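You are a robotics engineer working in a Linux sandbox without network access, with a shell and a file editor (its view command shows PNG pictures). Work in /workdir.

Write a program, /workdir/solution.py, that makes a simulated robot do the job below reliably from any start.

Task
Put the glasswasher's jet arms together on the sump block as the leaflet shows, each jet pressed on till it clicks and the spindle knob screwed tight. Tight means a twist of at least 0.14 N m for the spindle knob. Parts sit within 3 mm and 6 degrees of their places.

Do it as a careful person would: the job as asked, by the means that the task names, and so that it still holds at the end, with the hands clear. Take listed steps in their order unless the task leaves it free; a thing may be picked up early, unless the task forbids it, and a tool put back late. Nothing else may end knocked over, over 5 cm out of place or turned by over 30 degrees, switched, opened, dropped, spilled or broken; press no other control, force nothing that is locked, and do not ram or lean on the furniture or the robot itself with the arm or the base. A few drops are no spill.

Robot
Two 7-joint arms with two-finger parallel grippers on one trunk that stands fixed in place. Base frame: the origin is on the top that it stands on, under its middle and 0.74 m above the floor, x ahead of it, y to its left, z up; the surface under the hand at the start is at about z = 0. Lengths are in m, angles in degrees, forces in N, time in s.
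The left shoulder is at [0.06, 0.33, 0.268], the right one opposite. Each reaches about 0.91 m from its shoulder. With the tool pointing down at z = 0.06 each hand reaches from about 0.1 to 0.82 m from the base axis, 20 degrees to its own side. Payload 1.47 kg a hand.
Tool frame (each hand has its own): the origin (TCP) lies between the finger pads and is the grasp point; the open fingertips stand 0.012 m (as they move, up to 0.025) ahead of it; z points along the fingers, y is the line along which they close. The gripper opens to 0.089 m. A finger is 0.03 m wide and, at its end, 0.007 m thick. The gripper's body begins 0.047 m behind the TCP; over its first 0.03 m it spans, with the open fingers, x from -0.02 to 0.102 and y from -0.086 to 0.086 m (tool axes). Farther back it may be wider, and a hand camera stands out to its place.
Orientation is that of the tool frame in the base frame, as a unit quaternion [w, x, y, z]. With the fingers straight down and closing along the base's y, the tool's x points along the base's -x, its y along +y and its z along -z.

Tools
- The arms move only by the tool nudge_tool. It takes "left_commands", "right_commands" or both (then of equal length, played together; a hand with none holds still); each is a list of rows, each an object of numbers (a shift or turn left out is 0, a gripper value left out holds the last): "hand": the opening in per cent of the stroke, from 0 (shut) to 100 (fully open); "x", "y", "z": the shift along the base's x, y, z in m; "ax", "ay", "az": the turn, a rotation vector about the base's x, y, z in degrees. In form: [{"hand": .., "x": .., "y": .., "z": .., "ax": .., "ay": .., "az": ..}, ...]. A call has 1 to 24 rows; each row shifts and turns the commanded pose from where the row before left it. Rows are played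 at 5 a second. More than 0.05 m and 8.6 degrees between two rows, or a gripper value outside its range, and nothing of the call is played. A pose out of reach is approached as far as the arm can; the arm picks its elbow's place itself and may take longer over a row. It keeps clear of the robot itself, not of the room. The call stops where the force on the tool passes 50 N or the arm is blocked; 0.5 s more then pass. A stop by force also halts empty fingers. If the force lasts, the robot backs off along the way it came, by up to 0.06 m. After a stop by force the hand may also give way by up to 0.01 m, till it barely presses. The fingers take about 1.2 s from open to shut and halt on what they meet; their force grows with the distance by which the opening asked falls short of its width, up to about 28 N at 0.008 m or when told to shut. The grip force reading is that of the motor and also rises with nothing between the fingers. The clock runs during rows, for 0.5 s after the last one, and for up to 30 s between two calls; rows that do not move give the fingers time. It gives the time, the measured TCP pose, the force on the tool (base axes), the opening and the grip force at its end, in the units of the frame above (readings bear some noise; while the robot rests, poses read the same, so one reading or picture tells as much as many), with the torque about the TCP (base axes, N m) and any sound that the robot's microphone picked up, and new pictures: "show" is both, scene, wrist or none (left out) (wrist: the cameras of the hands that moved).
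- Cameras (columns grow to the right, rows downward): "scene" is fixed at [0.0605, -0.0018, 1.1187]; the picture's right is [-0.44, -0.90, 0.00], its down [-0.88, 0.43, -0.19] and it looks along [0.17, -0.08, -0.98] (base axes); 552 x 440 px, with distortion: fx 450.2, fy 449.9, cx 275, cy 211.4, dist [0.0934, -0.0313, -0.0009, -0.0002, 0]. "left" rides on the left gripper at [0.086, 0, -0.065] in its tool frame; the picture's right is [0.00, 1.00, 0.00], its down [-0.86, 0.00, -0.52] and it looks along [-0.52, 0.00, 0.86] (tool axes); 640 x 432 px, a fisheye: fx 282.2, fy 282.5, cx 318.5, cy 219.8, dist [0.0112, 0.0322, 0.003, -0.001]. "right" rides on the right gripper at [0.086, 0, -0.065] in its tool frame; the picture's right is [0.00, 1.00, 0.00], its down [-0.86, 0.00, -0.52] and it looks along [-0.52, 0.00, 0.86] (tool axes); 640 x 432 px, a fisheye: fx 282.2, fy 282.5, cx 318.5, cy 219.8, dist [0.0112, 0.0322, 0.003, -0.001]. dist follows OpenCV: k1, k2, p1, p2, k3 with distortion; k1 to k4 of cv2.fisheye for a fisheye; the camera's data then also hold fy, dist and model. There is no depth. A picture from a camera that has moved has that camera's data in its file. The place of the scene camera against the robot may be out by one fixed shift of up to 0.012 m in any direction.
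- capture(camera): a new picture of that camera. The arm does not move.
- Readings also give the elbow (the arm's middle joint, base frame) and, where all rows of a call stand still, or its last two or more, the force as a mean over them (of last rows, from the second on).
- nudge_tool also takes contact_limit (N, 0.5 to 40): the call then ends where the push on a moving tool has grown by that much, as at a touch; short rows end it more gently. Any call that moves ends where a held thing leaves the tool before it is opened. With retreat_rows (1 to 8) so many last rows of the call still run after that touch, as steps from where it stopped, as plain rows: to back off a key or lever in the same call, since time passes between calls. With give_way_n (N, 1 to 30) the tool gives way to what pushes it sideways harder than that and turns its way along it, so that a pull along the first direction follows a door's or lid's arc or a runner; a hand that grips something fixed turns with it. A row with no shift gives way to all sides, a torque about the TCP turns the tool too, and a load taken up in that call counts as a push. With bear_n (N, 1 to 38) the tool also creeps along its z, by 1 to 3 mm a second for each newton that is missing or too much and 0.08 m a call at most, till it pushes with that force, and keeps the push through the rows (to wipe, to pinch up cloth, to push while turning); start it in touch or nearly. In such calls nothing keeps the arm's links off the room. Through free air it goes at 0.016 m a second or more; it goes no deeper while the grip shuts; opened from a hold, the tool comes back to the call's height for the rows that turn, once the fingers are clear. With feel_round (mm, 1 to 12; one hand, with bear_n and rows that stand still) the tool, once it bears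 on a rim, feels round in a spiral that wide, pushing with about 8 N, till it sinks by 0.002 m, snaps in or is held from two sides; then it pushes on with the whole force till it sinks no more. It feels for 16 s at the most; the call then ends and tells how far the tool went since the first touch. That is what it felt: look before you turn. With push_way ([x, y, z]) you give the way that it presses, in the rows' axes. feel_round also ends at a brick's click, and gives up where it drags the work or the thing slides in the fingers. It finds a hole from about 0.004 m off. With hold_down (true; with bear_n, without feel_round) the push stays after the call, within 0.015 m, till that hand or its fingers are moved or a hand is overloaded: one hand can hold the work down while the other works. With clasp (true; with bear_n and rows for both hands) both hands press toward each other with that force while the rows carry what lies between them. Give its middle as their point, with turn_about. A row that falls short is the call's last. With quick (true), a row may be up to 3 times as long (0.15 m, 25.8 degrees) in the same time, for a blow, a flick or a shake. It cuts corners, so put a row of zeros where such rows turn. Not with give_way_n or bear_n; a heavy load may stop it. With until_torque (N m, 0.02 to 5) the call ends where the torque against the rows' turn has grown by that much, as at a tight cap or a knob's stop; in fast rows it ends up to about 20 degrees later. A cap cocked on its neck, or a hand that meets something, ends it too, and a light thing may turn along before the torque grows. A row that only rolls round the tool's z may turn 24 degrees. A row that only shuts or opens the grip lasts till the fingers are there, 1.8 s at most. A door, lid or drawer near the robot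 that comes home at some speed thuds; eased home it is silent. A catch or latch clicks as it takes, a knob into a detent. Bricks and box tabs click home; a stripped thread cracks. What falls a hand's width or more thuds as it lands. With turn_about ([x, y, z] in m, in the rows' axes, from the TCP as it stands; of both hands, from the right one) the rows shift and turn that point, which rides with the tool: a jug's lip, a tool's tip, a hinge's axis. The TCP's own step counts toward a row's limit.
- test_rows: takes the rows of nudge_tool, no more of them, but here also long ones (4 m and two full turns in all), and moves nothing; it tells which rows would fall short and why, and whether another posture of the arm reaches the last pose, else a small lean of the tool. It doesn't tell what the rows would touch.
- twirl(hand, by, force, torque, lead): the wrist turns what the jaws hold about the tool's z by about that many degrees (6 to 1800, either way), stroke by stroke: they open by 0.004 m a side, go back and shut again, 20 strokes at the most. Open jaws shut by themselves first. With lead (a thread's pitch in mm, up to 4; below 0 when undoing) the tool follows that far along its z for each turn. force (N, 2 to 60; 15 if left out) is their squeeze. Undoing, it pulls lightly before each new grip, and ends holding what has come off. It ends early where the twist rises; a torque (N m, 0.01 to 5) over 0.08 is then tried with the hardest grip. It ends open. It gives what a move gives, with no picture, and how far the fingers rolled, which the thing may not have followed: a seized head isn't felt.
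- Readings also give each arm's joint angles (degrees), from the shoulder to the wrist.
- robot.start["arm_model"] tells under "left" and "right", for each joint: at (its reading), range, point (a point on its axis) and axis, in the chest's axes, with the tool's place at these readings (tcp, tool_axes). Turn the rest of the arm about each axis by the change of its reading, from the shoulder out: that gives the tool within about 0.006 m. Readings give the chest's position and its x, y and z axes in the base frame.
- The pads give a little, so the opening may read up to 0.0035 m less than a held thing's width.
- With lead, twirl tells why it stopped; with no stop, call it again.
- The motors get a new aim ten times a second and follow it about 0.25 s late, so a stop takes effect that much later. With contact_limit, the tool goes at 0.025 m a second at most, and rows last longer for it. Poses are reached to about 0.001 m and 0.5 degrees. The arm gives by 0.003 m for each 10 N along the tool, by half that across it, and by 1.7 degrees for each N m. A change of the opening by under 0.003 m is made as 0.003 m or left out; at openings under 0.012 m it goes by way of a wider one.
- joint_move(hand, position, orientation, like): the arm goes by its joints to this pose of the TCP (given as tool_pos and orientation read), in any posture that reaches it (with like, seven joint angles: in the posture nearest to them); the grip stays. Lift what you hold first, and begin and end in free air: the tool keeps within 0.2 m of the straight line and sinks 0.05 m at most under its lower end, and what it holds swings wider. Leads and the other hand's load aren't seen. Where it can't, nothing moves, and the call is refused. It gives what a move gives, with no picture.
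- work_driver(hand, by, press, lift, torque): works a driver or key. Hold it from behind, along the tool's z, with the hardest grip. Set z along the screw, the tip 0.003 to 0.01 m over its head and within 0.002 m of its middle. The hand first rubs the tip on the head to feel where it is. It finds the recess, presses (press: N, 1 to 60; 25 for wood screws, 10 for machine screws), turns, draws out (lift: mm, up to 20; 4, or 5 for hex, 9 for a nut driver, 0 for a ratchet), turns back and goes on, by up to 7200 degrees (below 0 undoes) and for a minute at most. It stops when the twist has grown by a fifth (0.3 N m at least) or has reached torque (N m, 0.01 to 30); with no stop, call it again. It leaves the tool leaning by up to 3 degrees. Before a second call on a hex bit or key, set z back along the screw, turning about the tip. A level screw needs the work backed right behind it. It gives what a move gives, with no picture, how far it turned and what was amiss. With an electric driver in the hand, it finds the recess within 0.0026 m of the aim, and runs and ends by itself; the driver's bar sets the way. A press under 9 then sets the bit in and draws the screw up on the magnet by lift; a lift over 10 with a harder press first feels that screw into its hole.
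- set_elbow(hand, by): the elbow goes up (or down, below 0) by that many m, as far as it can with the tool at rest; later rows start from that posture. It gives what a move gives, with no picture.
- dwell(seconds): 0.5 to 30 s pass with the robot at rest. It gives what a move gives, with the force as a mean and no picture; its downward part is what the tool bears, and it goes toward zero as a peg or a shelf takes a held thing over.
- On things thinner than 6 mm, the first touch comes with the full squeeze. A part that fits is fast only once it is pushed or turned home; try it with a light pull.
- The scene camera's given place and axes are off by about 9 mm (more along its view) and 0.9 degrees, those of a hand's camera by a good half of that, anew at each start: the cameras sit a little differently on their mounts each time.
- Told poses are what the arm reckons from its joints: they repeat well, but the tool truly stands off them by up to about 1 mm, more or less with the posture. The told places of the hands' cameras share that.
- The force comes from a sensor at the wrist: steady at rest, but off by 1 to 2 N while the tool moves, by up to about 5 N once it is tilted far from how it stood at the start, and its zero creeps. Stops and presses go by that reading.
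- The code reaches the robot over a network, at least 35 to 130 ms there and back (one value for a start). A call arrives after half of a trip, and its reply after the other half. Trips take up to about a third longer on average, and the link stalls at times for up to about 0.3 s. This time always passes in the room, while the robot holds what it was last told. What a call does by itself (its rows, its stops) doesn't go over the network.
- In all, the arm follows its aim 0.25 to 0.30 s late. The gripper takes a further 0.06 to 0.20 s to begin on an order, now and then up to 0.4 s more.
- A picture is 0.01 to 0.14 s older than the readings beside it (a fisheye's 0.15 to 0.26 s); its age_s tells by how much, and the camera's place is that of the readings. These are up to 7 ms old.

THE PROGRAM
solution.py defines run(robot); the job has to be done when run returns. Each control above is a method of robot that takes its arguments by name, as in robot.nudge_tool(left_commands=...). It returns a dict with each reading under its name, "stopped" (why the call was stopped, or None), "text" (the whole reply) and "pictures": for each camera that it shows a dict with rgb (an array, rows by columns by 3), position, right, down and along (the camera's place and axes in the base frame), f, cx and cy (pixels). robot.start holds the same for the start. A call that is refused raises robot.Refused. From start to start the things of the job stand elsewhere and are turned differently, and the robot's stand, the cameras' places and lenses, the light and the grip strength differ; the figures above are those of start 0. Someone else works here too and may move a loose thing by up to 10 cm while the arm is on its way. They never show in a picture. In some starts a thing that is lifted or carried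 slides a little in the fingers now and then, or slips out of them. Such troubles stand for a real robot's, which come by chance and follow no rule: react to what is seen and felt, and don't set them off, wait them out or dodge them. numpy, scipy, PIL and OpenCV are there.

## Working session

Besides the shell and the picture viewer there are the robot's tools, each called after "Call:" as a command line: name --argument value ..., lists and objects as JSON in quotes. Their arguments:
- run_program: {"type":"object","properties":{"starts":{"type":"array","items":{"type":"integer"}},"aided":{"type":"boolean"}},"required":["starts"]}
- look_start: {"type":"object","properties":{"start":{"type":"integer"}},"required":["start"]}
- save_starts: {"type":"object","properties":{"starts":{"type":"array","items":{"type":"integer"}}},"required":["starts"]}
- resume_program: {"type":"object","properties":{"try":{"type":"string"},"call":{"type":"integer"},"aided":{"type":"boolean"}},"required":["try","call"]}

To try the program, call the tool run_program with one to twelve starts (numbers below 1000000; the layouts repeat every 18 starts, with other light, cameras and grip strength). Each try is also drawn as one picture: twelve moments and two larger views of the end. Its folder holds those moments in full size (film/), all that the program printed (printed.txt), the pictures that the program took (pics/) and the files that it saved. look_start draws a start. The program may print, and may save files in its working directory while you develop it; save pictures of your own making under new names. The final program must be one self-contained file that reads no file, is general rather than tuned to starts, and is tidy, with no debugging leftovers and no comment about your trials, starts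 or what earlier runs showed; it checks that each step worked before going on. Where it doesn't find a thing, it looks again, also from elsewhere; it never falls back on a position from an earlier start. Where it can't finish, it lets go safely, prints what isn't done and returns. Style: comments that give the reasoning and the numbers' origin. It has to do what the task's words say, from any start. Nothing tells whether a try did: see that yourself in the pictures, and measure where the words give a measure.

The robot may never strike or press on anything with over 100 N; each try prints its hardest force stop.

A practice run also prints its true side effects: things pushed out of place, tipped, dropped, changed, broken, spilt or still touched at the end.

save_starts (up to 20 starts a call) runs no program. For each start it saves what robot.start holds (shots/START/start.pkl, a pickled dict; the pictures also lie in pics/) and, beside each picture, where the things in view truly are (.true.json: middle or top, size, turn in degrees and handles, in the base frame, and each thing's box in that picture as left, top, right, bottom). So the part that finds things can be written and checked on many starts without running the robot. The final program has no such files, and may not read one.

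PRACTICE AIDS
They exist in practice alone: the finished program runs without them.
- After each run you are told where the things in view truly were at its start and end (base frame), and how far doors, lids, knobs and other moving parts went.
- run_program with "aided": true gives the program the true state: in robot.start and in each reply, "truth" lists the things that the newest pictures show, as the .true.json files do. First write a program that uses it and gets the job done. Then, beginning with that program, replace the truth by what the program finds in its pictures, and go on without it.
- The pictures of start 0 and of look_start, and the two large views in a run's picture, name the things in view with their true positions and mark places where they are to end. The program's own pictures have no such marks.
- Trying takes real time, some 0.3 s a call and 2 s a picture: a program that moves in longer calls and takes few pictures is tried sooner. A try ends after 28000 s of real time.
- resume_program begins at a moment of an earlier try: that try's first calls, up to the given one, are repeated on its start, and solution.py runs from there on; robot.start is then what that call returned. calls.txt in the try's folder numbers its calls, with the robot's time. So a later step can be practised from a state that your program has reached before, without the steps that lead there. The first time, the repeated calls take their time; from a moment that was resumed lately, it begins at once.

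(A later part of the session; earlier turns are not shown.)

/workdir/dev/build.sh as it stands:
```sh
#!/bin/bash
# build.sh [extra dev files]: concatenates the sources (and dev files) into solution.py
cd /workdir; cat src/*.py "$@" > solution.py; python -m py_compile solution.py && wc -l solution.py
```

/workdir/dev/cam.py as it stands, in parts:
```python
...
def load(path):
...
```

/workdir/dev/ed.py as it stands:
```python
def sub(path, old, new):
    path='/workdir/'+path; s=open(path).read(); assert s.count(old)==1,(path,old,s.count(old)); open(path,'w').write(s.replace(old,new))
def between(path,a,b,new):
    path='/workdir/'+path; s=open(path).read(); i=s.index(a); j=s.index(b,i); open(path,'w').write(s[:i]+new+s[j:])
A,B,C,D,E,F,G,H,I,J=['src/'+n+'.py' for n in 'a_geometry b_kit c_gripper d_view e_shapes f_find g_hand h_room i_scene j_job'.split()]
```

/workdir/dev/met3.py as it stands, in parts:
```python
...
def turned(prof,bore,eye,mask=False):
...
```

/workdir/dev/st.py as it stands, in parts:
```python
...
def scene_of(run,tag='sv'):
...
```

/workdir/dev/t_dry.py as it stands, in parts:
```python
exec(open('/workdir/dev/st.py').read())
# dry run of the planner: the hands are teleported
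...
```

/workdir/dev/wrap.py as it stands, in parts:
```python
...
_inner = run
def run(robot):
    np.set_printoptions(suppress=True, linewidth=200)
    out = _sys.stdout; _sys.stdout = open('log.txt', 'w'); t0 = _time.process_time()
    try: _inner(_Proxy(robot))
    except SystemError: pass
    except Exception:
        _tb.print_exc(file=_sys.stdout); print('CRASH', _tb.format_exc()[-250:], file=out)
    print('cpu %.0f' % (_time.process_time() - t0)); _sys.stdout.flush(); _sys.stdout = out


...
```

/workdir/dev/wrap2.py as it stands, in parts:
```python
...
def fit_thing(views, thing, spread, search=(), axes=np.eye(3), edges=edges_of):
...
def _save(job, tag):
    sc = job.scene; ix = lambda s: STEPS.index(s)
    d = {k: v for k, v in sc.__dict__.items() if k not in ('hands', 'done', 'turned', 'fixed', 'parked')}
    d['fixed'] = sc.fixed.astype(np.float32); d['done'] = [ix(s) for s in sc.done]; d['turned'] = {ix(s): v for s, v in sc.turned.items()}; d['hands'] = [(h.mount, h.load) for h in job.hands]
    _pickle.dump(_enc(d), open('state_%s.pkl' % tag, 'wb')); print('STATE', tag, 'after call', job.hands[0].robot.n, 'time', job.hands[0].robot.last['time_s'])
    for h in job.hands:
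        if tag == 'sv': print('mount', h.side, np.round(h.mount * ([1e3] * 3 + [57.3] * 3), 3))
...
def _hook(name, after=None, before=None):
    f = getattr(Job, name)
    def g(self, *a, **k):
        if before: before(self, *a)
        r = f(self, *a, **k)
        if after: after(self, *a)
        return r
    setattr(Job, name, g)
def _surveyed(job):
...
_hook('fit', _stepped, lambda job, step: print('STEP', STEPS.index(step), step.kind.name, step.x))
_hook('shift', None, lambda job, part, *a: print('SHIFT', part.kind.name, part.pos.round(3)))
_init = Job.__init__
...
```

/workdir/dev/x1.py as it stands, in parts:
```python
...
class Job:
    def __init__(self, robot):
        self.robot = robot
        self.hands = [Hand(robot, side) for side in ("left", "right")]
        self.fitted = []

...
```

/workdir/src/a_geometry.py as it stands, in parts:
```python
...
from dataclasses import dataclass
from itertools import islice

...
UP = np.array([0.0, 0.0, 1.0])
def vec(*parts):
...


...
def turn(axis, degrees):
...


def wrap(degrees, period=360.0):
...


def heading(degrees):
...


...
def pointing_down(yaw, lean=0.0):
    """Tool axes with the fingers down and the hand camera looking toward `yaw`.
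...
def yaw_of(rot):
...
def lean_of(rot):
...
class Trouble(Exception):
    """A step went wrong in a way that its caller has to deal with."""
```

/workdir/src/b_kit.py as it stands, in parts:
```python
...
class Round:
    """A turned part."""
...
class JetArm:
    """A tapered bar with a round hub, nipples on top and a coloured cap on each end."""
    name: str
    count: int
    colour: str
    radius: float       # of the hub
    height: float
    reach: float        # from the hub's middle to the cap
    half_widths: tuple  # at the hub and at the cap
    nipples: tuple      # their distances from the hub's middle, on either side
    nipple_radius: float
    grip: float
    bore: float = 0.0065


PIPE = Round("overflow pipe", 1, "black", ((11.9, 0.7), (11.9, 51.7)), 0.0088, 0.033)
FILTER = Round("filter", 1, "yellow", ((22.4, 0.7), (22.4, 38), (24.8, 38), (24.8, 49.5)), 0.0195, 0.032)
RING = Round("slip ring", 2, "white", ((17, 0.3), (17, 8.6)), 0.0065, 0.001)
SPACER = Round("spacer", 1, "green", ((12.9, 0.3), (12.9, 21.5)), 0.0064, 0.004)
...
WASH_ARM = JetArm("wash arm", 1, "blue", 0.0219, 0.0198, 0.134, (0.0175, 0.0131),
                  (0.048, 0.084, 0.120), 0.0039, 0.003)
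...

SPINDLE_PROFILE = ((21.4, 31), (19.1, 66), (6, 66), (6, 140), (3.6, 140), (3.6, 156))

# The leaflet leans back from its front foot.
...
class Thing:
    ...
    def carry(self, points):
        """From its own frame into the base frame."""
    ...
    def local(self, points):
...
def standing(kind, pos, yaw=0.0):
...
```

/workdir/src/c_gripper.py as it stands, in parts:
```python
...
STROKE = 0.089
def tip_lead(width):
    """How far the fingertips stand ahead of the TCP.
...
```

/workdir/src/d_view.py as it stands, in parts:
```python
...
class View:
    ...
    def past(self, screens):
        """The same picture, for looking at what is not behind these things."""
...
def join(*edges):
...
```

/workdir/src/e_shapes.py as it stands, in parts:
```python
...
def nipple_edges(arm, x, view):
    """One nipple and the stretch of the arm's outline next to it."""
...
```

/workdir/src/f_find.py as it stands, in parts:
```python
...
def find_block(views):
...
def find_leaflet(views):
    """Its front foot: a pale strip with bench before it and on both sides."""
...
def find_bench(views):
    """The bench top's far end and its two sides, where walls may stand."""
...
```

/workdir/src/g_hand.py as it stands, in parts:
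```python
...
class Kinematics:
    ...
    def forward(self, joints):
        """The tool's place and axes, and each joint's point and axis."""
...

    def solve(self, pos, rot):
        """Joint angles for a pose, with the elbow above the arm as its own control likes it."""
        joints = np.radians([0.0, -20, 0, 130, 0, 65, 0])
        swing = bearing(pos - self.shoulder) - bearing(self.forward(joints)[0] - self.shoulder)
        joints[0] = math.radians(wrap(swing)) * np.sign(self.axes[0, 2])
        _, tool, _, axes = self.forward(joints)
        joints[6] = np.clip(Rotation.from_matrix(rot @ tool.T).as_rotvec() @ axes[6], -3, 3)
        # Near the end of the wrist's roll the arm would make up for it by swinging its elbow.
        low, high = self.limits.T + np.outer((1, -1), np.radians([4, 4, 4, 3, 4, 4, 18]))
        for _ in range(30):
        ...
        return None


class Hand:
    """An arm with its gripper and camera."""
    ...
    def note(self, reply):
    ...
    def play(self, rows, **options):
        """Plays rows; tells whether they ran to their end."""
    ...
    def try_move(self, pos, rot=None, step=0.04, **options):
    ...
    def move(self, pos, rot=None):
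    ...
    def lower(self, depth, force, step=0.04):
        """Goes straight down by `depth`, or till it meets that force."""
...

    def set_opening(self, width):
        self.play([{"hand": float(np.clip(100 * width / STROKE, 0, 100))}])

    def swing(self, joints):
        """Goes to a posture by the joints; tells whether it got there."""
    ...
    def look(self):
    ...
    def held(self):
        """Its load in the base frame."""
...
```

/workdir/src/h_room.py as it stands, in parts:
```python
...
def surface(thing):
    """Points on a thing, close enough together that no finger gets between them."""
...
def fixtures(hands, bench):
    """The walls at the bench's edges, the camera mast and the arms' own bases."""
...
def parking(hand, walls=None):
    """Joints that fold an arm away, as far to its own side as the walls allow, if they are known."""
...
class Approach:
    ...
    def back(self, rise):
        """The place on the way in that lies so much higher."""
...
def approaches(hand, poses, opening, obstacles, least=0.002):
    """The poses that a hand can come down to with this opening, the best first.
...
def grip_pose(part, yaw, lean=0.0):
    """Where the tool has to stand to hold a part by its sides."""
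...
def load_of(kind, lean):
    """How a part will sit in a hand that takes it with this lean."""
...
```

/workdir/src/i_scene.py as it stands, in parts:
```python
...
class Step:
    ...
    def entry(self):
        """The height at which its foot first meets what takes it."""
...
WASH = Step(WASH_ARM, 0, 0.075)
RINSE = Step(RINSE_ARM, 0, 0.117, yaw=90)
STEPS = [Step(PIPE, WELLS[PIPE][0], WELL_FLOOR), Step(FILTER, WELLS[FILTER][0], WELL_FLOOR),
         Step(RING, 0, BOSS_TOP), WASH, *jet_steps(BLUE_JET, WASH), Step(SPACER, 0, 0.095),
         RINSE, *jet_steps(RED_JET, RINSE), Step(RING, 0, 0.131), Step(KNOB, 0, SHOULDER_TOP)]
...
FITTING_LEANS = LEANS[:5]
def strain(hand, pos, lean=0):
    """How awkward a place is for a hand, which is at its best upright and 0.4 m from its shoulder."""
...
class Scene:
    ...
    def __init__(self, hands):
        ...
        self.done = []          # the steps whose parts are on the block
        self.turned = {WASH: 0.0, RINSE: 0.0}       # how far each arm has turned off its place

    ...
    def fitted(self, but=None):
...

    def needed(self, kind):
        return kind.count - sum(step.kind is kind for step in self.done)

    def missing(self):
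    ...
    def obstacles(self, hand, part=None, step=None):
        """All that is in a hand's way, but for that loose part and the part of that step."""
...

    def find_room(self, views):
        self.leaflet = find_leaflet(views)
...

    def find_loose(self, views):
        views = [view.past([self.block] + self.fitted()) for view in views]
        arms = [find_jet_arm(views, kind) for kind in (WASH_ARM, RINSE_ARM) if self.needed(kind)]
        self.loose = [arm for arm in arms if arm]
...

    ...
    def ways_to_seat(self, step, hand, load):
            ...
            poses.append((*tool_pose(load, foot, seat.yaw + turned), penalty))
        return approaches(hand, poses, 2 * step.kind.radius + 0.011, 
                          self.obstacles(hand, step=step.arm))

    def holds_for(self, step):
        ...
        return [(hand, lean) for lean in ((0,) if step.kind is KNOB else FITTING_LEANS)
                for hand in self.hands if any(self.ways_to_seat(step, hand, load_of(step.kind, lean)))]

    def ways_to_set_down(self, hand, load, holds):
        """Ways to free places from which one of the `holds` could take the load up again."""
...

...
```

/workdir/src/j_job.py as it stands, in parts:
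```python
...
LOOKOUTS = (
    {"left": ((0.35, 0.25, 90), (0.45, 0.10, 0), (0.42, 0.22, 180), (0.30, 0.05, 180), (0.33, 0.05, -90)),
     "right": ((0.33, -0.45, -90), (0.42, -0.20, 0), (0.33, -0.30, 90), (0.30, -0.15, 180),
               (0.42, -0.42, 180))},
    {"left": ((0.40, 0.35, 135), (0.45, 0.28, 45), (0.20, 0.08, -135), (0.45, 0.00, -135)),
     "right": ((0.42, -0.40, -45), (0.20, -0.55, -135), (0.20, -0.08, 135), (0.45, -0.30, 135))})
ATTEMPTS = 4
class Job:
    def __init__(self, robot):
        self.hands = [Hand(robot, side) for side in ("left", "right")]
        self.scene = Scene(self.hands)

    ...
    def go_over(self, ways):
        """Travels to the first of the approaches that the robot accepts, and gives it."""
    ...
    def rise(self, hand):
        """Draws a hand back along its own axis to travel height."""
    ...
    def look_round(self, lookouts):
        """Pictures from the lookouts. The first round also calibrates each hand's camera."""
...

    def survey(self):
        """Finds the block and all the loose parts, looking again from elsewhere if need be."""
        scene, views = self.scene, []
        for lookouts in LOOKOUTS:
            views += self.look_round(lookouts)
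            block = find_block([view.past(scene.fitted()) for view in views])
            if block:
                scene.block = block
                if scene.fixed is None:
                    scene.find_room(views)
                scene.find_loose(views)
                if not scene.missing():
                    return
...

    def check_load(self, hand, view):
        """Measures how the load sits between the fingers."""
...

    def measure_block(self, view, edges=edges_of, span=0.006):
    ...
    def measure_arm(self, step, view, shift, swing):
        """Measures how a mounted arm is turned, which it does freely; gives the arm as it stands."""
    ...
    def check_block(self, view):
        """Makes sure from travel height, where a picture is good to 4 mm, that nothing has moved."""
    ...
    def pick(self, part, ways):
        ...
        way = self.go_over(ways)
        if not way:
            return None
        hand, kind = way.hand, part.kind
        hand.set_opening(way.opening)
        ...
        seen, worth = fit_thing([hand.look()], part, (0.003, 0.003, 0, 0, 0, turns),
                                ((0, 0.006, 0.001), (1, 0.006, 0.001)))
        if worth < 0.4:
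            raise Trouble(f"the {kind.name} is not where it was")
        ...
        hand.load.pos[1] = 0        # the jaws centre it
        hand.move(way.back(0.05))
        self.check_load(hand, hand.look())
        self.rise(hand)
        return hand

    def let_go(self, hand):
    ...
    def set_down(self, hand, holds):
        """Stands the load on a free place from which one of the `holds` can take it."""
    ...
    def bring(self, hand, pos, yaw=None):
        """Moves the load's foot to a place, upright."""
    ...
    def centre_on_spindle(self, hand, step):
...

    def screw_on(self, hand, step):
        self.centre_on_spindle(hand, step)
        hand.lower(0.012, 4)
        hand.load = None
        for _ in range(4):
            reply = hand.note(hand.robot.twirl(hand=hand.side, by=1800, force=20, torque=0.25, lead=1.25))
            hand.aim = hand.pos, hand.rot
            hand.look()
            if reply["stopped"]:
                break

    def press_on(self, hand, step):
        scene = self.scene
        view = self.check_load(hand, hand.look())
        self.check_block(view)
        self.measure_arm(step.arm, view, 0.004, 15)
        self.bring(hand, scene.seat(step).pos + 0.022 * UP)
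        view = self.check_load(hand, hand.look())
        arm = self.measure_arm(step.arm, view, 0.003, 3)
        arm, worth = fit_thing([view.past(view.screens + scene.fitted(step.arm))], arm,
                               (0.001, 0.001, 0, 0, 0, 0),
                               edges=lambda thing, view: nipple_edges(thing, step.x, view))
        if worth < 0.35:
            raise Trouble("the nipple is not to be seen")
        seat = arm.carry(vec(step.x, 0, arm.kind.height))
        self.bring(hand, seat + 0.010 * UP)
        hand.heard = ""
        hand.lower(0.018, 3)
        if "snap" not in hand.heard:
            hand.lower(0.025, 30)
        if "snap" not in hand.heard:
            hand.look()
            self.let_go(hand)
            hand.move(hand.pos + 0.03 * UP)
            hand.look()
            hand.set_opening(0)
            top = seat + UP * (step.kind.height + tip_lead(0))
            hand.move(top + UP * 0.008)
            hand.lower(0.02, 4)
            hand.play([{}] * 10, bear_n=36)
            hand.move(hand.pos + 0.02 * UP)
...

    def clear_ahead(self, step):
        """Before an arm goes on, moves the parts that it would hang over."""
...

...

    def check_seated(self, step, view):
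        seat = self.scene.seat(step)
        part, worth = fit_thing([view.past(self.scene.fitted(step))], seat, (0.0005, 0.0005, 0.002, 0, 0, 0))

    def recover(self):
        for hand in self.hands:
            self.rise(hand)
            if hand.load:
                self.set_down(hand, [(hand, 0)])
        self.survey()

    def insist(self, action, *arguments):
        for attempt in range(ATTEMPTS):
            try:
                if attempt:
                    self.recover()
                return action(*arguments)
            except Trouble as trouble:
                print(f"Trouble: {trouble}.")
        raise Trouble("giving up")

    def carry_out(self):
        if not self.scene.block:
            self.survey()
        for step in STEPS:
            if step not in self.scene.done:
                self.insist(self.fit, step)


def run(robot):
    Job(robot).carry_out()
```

```bash
cd /workdir && cp -r src src_bak3 && cat > /tmp/e.py <<'EOF'
exec(open('/workdir/dev/ed.py').read())
sub(G,'''    def solve(self, pos, rot):''','''    def drift(self, joints):
        """How far the tool is pushed sideways for each mm that a push from below lifts it.

        It is the joints that give. Taken as equal springs they overstate the drift by about half.
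        """
        tcp, _, points, axes = self.forward(joints)
        slopes = np.cross(axes, tcp - points)
        give = slopes.T @ slopes[:, 2]
        return 0.65 * vec(give[:2], 0) / give[2]

    def solve(self, pos, rot):''')
sub(G,'''    def set_opening(self, width):''','''    def press_home(self, force):
        """Presses straight down till something snaps, or with that force; tells whether it snapped.

        Left to itself the arm would drift outward as it gives and drag the work along. So it goes
        in steps of 3 mm, about 4 N each, and aims as far inward as it has been made to drift.
        """
        start, drift, idle = self.aim[0], self.arm.drift(self.joints), self.force[2]
        for depth in np.arange(0.003, 0.06, 0.003):
            if "snap" in self.heard or self.force[2] - idle > force:
                break
            aim = start - depth * UP
            if not self.try_move(aim - drift * (self.pos[2] - aim[2] - 0.001)):
                break
        # The arm is wound up like a spring, and would jump down if the fingers opened now.
        self.try_move(vec(start[:2], self.pos[2] + 0.002))
        return "snap" in self.heard

    def twirl(self, torque, lead):
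        """Screws on what it holds for up to a minute; tells whether that torque was reached."""
        reply = self.note(self.robot.twirl(hand=self.side, by=1800, force=20, torque=torque, lead=lead))
        self.aim, self.load = (self.pos, self.rot), None
        return "torque asked" in str(reply["stopped"])

    def set_opening(self, width):''')

between(J,'    def screw_on(self, hand, step):','    def clear_ahead(','''    def screw_on(self, hand, step):
        self.centre_on_spindle(hand, step)
        hand.lower(0.015, 4)
        over_foot = hand.pos[2] - hand.held().pos[2]
        # The job asks for 0.14 N m, and the wrist's reading is good to about 0.04. The thread is
        # M8, with 1.25 mm a turn, and takes about six turns.
        for _ in range(6):
            if hand.twirl(torque=0.24, lead=1.25):
                break
        else:
            raise Trouble("the knob does not get tight")
        print("knob foot", hand.pos[2] - over_foot)

    def find_nipple(self, hand, step):
        """Looks at the nipple from close by; gives the place where the jet's foot belongs."""
        scene = self.scene
        self.bring(hand, scene.seat(step).pos + 0.022 * UP)
        view = self.check_load(hand, hand.look())
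        arm = self.measure_arm(step.arm, view, 0.003, 3)
        near, worth = fit_thing([view.past(view.screens + scene.fitted(step.arm) + [scene.spindle()])], arm,
                                (0.001, 0.001, 0, 0, 0, 0),
                                edges=lambda thing, view: nipple_edges(thing, step.x, view))
        return (near if worth > 0.35 else arm).carry(vec(step.x, 0, arm.kind.height))

    def press_on(self, hand, step):
        view = self.check_load(hand, hand.look())
        self.check_block(view)
        self.measure_arm(step.arm, view, 0.004, 15)
        for attempt in range(3):
            self.bring(hand, self.find_nipple(hand, step) + 0.010 * UP)
            hand.heard = ""
            # The jet arm has play on the spindle and dips by up to 14 mm before it bears.
            hand.lower(0.025, 3)
            if attempt:
                hand.play([{}] * 3, bear_n=10, feel_round=3, push_way=[0, 0, -1])
            if hand.press_home(32 + 4 * attempt):
                return
            hand.move(hand.aim[0] + 0.02 * UP)
        raise Trouble(f"the {step.kind.name} does not click")

''')
between(J,'    def check_seated(self, step, view):','def run(robot):','''    def check_seated(self, step, view):
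        seat = self.scene.seat(step)
        part, worth = fit_thing([view.past(self.scene.fitted(step))], seat, (0.0005, 0.0005, 0.002, 0, 0, 0))

    def square(self, step):
        """Turns a mounted arm back to its place by closing the fingers loosely round one end."""
        scene = self.scene
        for _ in range(4):
            way = self.go_over(scene.ways_to_straddle(step))
            if not way:
                raise Trouble(f"no hand reaches the {step.kind.name}")
            hand = way.hand
            hand.set_opening(way.opening)
            # Measured in one picture, the block and the arm share the camera's errors.
            view = hand.look()
            self.check_block(view)
            block, _ = self.measure_block(view)
            off = wrap(self.measure_arm(step, view, 0.004, 15).yaw - block.yaw - step.yaw, 180)
            print("off", off)
            # The outermost jets are 3 mm off their places once the arm is 1.4 degrees off its own.
            if abs(off) < 0.7:
                return
            hand.move(way.back(0.04), way.rot)
            arm = self.measure_arm(step, hand.look(), 0.003, 3)
            arm.rot = turn("z", -off) @ arm.rot
            along = arm.local(way.pos + way.rot[:, 2] * tip_lead(0.03))[0]
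            pos = vec(way.pos[:2] + (arm.carry(vec(along, 0, 0)) - way.pos - way.rot[:, 2] * tip_lead(0.03))[:2], way.pos[2])
            hand.move(pos + 0.035 * UP)
            if hand.try_move(pos, contact_limit=4):
                hand.set_opening(step.kind.width_at(abs(along) - 0.015) + 0.001)
                hand.set_opening(way.opening)
                scene.turned[step] -= off
            self.rise(hand)
        raise Trouble(f"the {step.kind.name} does not stay in its place")

    # -- the whole

    def free_hands(self):
        for hand in self.hands:
            self.rise(hand)
            if hand.load:
                self.set_down(hand, [(hand, 0)])

    def insist(self, action, step):
        """Tries a step again after trouble, each time with empty hands and a fresh look round."""
        for attempt in range(ATTEMPTS):
            try:
                if attempt or not self.scene.block:
                    self.free_hands()
                    self.survey()
                action(step)
                return True
            except (Trouble, self.robot.Refused) as trouble:
                print(f"Trouble: {trouble}.")
        return False

    def retire(self):
        """Leaves both hands empty and folded away."""
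        try:
            self.free_hands()
        except Trouble as trouble:
            print(f"Trouble: {trouble}.")
        for hand in self.hands if self.scene.block else ():
            self.swing(hand, self.scene.parked[hand], self.scene.obstacles(hand))

    def carry_out(self):
        tasks = [(self.fit, step) for step in STEPS if step not in self.scene.done] + [(self.square, WASH), (self.square, RINSE)]
        while tasks and self.insist(*tasks[0]):
            del tasks[0]
        self.retire()
        left = ", ".join(f"{action.__name__} the {step.kind.name}" for action, step in tasks)
        print(f"Not done: {left}." if tasks else "The jet arms are put together.")


''')
sub(J,'''        self.hands = [Hand(robot, side) for side in ("left", "right")]
''','''        self.robot = robot
        self.hands = [Hand(robot, side) for side in ("left", "right")]
''')
sub(J,'''        hand.move(way.back(0.05))
        self.check_load(hand, hand.look())
''','''        self.check_load(hand, hand.look())
        hand.move(way.back(0.05))
        self.check_load(hand, hand.look())
''')
sub(J,"((0, 0.006, 0.001), (1, 0.006, 0.001)))\n        if worth < 0.4:","((0, 0.009, 0.001), (1, 0.009, 0.001)))\n        if worth < 0.4:")
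sub(J,'''        if not way:
            raise Trouble(f"the {step.kind.name} cannot be brought to its seat")''','''        if not way:
            scene.barred.add((step, hand, round(lean_of(hand.load.rot.T) / 8)))
            raise Trouble(f"the {step.kind.name} cannot be brought to its seat")''')
between(J,'    def survey(self):','    def check_load(','''    def survey(self):
        """Finds the block and all the loose parts, looking again from elsewhere if need be."""
        scene, views = self.scene, []
        for lookouts in LOOKOUTS:
            views += self.look_round(lookouts)
            found = scene.find_all(views)
            if found and not scene.missing():
                return
        if not found:
            raise Trouble("the sump block or the leaflet is not to be seen")

''')
between(I,'    def find_room(self, views):','        arms = [find_jet_arm','''    def find_all(self, views):
        """Takes in a round of pictures; tells whether they show the block and the leaflet."""
        views = [view.past(self.fitted()) for view in views]
        block, leaflet = find_block(views), find_leaflet(views) or self.leaflet
        if not block or not leaflet:
            return False
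        self.block, self.leaflet = block, leaflet
        self.fixed = np.vstack([fixtures(self.hands, find_bench(views)), surface(leaflet)])
        self.parked = {hand: parking(hand, self.fixed) for hand in self.hands}
        self.find_loose([view.past([block] + self.fitted()) for view in views])
        return True

    def find_loose(self, views):
''')
sub(I,'''        self.turned = {WASH''','''        self.barred = set()     # (step, hand, lean in steps of 8 degrees) that the robot refused
        self.turned = {WASH''')
sub(I,'''                for hand in self.hands if any(self.ways_to_seat(step, hand, load_of(step.kind, lean)))]
''','''                for hand in self.hands if (step, hand, round(lean / 8)) not in self.barred
                and any(self.ways_to_seat(step, hand, load_of(step.kind, lean)))]

    def ways_to_straddle(self, step):
        """Ways down with a finger on either side of a mounted arm's end, where it ought to be."""
        kind, seat = step.kind, self.seat(step)
        yaw, along = self.block.yaw + step.yaw, kind.reach - 0.03
        opening = kind.width_at(along) + 2 * along * math.radians(abs(self.turned[step])) + 0.02
        for lean in FITTING_LEANS:
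            for hand in sorted(self.hands, key=lambda hand: strain(hand, seat.pos)):
                poses = []
                for end, facing in ((1, 180), (-1, 0), (1, 0), (-1, 180)):
                    rot = pointing_down(yaw + facing, lean)
                    tip = seat.pos + end * along * heading(yaw) + 0.004 * UP
                    # With the camera facing the hub, the picture shows the whole arm and the block.
                    poses.append((tip - rot[:, 2] * tip_lead(0.03), rot, 3 * (end == 1) ** 1 * (facing == 0) + 3 * (end == -1) * (facing == 180)))
                yield from approaches(hand, poses, min(opening, STROKE), self.obstacles(hand, step=step))
''')
sub(I,'''    def needed(self, kind):''','''    def spindle(self):
        return standing(SPINDLE, self.block.pos)

    def needed(self, kind):''')
sub(I,"2 * step.kind.radius + 0.011, \n","2 * step.kind.radius + 0.011,\n")
sub(B,'''    bore: float = 0.0065

''','''    bore: float = 0.0065

    def width_at(self, x):
        return 2 * np.interp(x, (self.radius, self.reach), self.half_widths)

''')
sub(B,'''
SPINDLE_PROFILE =''','''SPINDLE = Round("spindle", 1, "grey", ((6, 0), (6, 156)), 0, 0)
SPINDLE_PROFILE =''')
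EOF
python /tmp/e.py && python - <<'EOF'
exec(open('/workdir/dev/st.py').read())
for l in (0,8,-15): print(l, lean_of(load_of(RING,l).rot.T), lean_of(load_of(WASH_ARM,l).rot.T))
s=open('/workdir/dev/wrap2.py').read()
s=s.replace("'fixed', 'parked')}","'fixed', 'parked', 'barred')}")
s=s.replace("        if before: before(self, *a)\n","        if before: before(self, *a)\n").replace("    setattr(Job, name, g)","    g.__name__ = name; setattr(Job, name, g)")
s=s.replace("_hook('shift'","_hook('square', None, lambda job, step: print('STEP square', step.kind.name))\n_hook('shift'")
open('/workdir/dev/wrap2.py','w').write(s)
import glob
for run in sorted(glob.glob('/workdir/runs/01[34]_*')):
    job,st=scene_of(run.split('/')[-1]); sc=job.scene; sc.done=list(STEPS); sc.loose=[]
    out=[]
    for step in (WASH,RINSE):
        w=next(sc.ways_to_straddle(step),None)
        out.append(w and (w.hand.side,w.pos.round(3),round(yaw_of(w.rot)),round(lean_of(w.rot))))
    print(st%18,sc.block.pos.round(3),round(sc.block.yaw),out)
EOF
```

```text
0 -0.0 -0.0
8 8.0 8.0
-15 -15.000000000000002 -15.000000000000002
0 [ 0.326 -0.168  0.   ] -90 [('right', array([ 0.326, -0.064,  0.104]), -90, 0), ('right', array([ 0.409, -0.168,  0.146]), -180, 0)]
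1 [ 0.325 -0.167  0.   ] -90 [('right', array([ 0.325, -0.063,  0.104]), -90, 0), ('right', array([ 0.408, -0.167,  0.146]), -180, 0)]
2 [ 0.326 -0.168  0.   ] -90 [('right', array([ 0.326, -0.064,  0.104]), -90, 0), ('right', array([ 0.409, -0.168,  0.146]), -180, 0)]
3 [ 0.326 -0.167  0.   ] -90 [('right', array([ 0.326, -0.063,  0.104]), -90, 0), ('right', array([ 0.409, -0.167,  0.146]), -180, 0)]
4 [ 0.323 -0.217  0.   ] -90 [('right', array([ 0.323, -0.113,  0.104]), -90, 0), ('right', array([ 0.406, -0.216,  0.146]), -180, 0)]
5 [ 0.325 -0.167  0.   ] -90 [('right', array([ 0.325, -0.063,  0.104]), -90, 0), ('right', array([ 0.408, -0.167,  0.146]), -180, 0)]
6 [ 0.326 -0.218  0.   ] -90 [('right', array([ 0.326, -0.114,  0.104]), -90, 0), ('right', array([ 0.409, -0.218,  0.146]), -180, 0)]
7 [ 0.326 -0.167  0.   ] -90 [('right', array([ 0.326, -0.063,  0.104]), -90, 0), ('right', array([ 0.409, -0.167,  0.146]), -180, 0)]
8 [ 0.325 -0.167  0.   ] -90 [('right', array([ 0.325, -0.063,  0.104]), -90, 0), ('right', array([ 0.408, -0.167,  0.146]), -180, 0)]
9 [ 0.326 -0.168  0.   ] -90 [('right', array([ 0.326, -0.064,  0.104]), -90, 0), ('right', array([ 0.409, -0.168,  0.146]), -180, 0)]
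10 [ 0.226 -0.167  0.   ] -90 [('left', array([ 0.226, -0.271,  0.104]), -270, 0), ('left', array([ 0.309, -0.167,  0.146]), -180, 0)]
11 [ 0.325 -0.167  0.   ] -90 [('right', array([ 0.325, -0.063,  0.104]), -90, 0), ('right', array([ 0.408, -0.167,  0.146]), -180, 0)]
12 [ 0.327 -0.168  0.   ] -90 [('right', array([ 0.327, -0.064,  0.104]), -90, 0), ('right', array([ 0.41 , -0.168,  0.146]), -180, 0)]
13 [ 0.276 -0.317  0.   ] -90 [('right', array([ 0.276, -0.213,  0.104]), -90, 0), ('right', array([ 0.359, -0.317,  0.146]), -180, 0)]
14 [ 0.325 -0.168  0.   ] -90 [('right', array([ 0.325, -0.064,  0.104]), -90, 0), ('right', array([ 0.408, -0.168,  0.146]), -180, 0)]
15 [ 0.276 -0.167  0.   ] -90 [('right', array([ 0.275, -0.063,  0.104]), -90, 0), ('right', array([ 0.359, -0.167,  0.146]), -180, 0)]
16 [ 0.324 -0.168  0.   ] -90 [('right', array([ 0.323, -0.064,  0.104]), -90, 0), ('right', array([ 0.407, -0.168,  0.146]), -180, 0)]
17 [ 0.326 -0.267  0.   ] -90 [('right', array([ 0.326, -0.163,  0.104]), -90, 0), ('right', array([ 0.409, -0.267,  0.146]), -180, 0)]
```

```bash
cd /workdir && cat > /tmp/e.py <<'EOF'
exec(open('/workdir/dev/ed.py').read())
between(I,'    def ways_to_straddle(self, step):','    def ways_to_set_down','''    def ways_to_straddle(self, step):
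        """Ways down with a finger on either side of a mounted arm's end, where it ought to be."""
        kind, hub, yaw = step.kind, self.seat(step).pos, self.block.yaw + step.yaw
        along = kind.reach - 0.03
        off = along * math.radians(abs(self.turned[step]))
        opening = min(kind.width_at(along) + 2 * (off + 0.01), STROKE)
        ends = [standing(kind, hub + along * heading(way), way) for way in (yaw, yaw + 180)]
        for hand, end, lean in sorted(product(self.hands, ends, FITTING_LEANS),
                                      key=lambda entry: strain(entry[0], entry[1].pos, entry[2])):
            # With the camera facing the hub, the picture shows the whole arm and the block.
            poses = [(*grip_pose(end, end.yaw + 180, lean), 0), (*grip_pose(end, end.yaw, lean), 5)]
            yield from approaches(hand, poses, opening, self.obstacles(hand, step=step))

''')
between(J,'''            along = arm.local(way.pos + way.rot''','''                hand.set_opening(way.opening)
                scene.turned''','''            along, aside, _ = arm.local(way.pos)
            pos = way.pos - aside * arm.rot[:, 1]
            hand.move(pos + 0.035 * UP)
            if hand.try_move(pos, contact_limit=4):
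                # The arm is widest at the fingers' inner edges; 1 mm of play keeps them from squeezing.
                hand.set_opening(step.kind.width_at(abs(along) - 0.016) + 0.001)
''')
sub(A,"from itertools import islice","from itertools import islice, product")
EOF
python /tmp/e.py && python - <<'EOF'
exec(open('/workdir/dev/st.py').read())
import glob
for run in ['013_start36','014_start46','014_start49','014_start51','014_start53']:
    job,st=scene_of(run); sc=job.scene; sc.done=list(STEPS); sc.loose=[]
    out=[]
    for step in (WASH,RINSE):
        w=next(sc.ways_to_straddle(step),None)
        out.append(w and (w.hand.side,w.pos.round(3),round(yaw_of(w.rot)),round(lean_of(w.rot)),round(w.opening,3)))
    print(st%18,sc.block.pos.round(3),round(sc.block.yaw),out)
EOF
dev/build.sh dev/wrap.py dev/wrap2.py
```

```text
0 [ 0.326 -0.168  0.   ] -90 [('left', array([ 0.326, -0.064,  0.102]), -90, 0, np.float64(0.049)), ('right', array([ 0.409, -0.168,  0.144]), -180, 0, np.float64(0.038))]
10 [ 0.226 -0.167  0.   ] -90 [('left', array([ 0.226, -0.063,  0.102]), -270, 0, np.float64(0.049)), ('right', array([ 0.309, -0.167,  0.144]), -180, 0, np.float64(0.038))]
13 [ 0.276 -0.317  0.   ] -90 [('right', array([ 0.276, -0.213,  0.102]), -90, 0, np.float64(0.049)), ('right', array([ 0.359, -0.317,  0.144]), -180, 0, np.float64(0.038))]
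15 [ 0.276 -0.167  0.   ] -90 [('left', array([ 0.275, -0.063,  0.102]), -90, 0, np.float64(0.049)), ('right', array([ 0.359, -0.167,  0.144]), -180, 0, np.float64(0.038))]
17 [ 0.326 -0.267  0.   ] -90 [('right', array([ 0.326, -0.163,  0.102]), -90, 0, np.float64(0.049)), ('right', array([ 0.409, -0.267,  0.144]), -180, 0, np.float64(0.038))]
1831 solution.py
```

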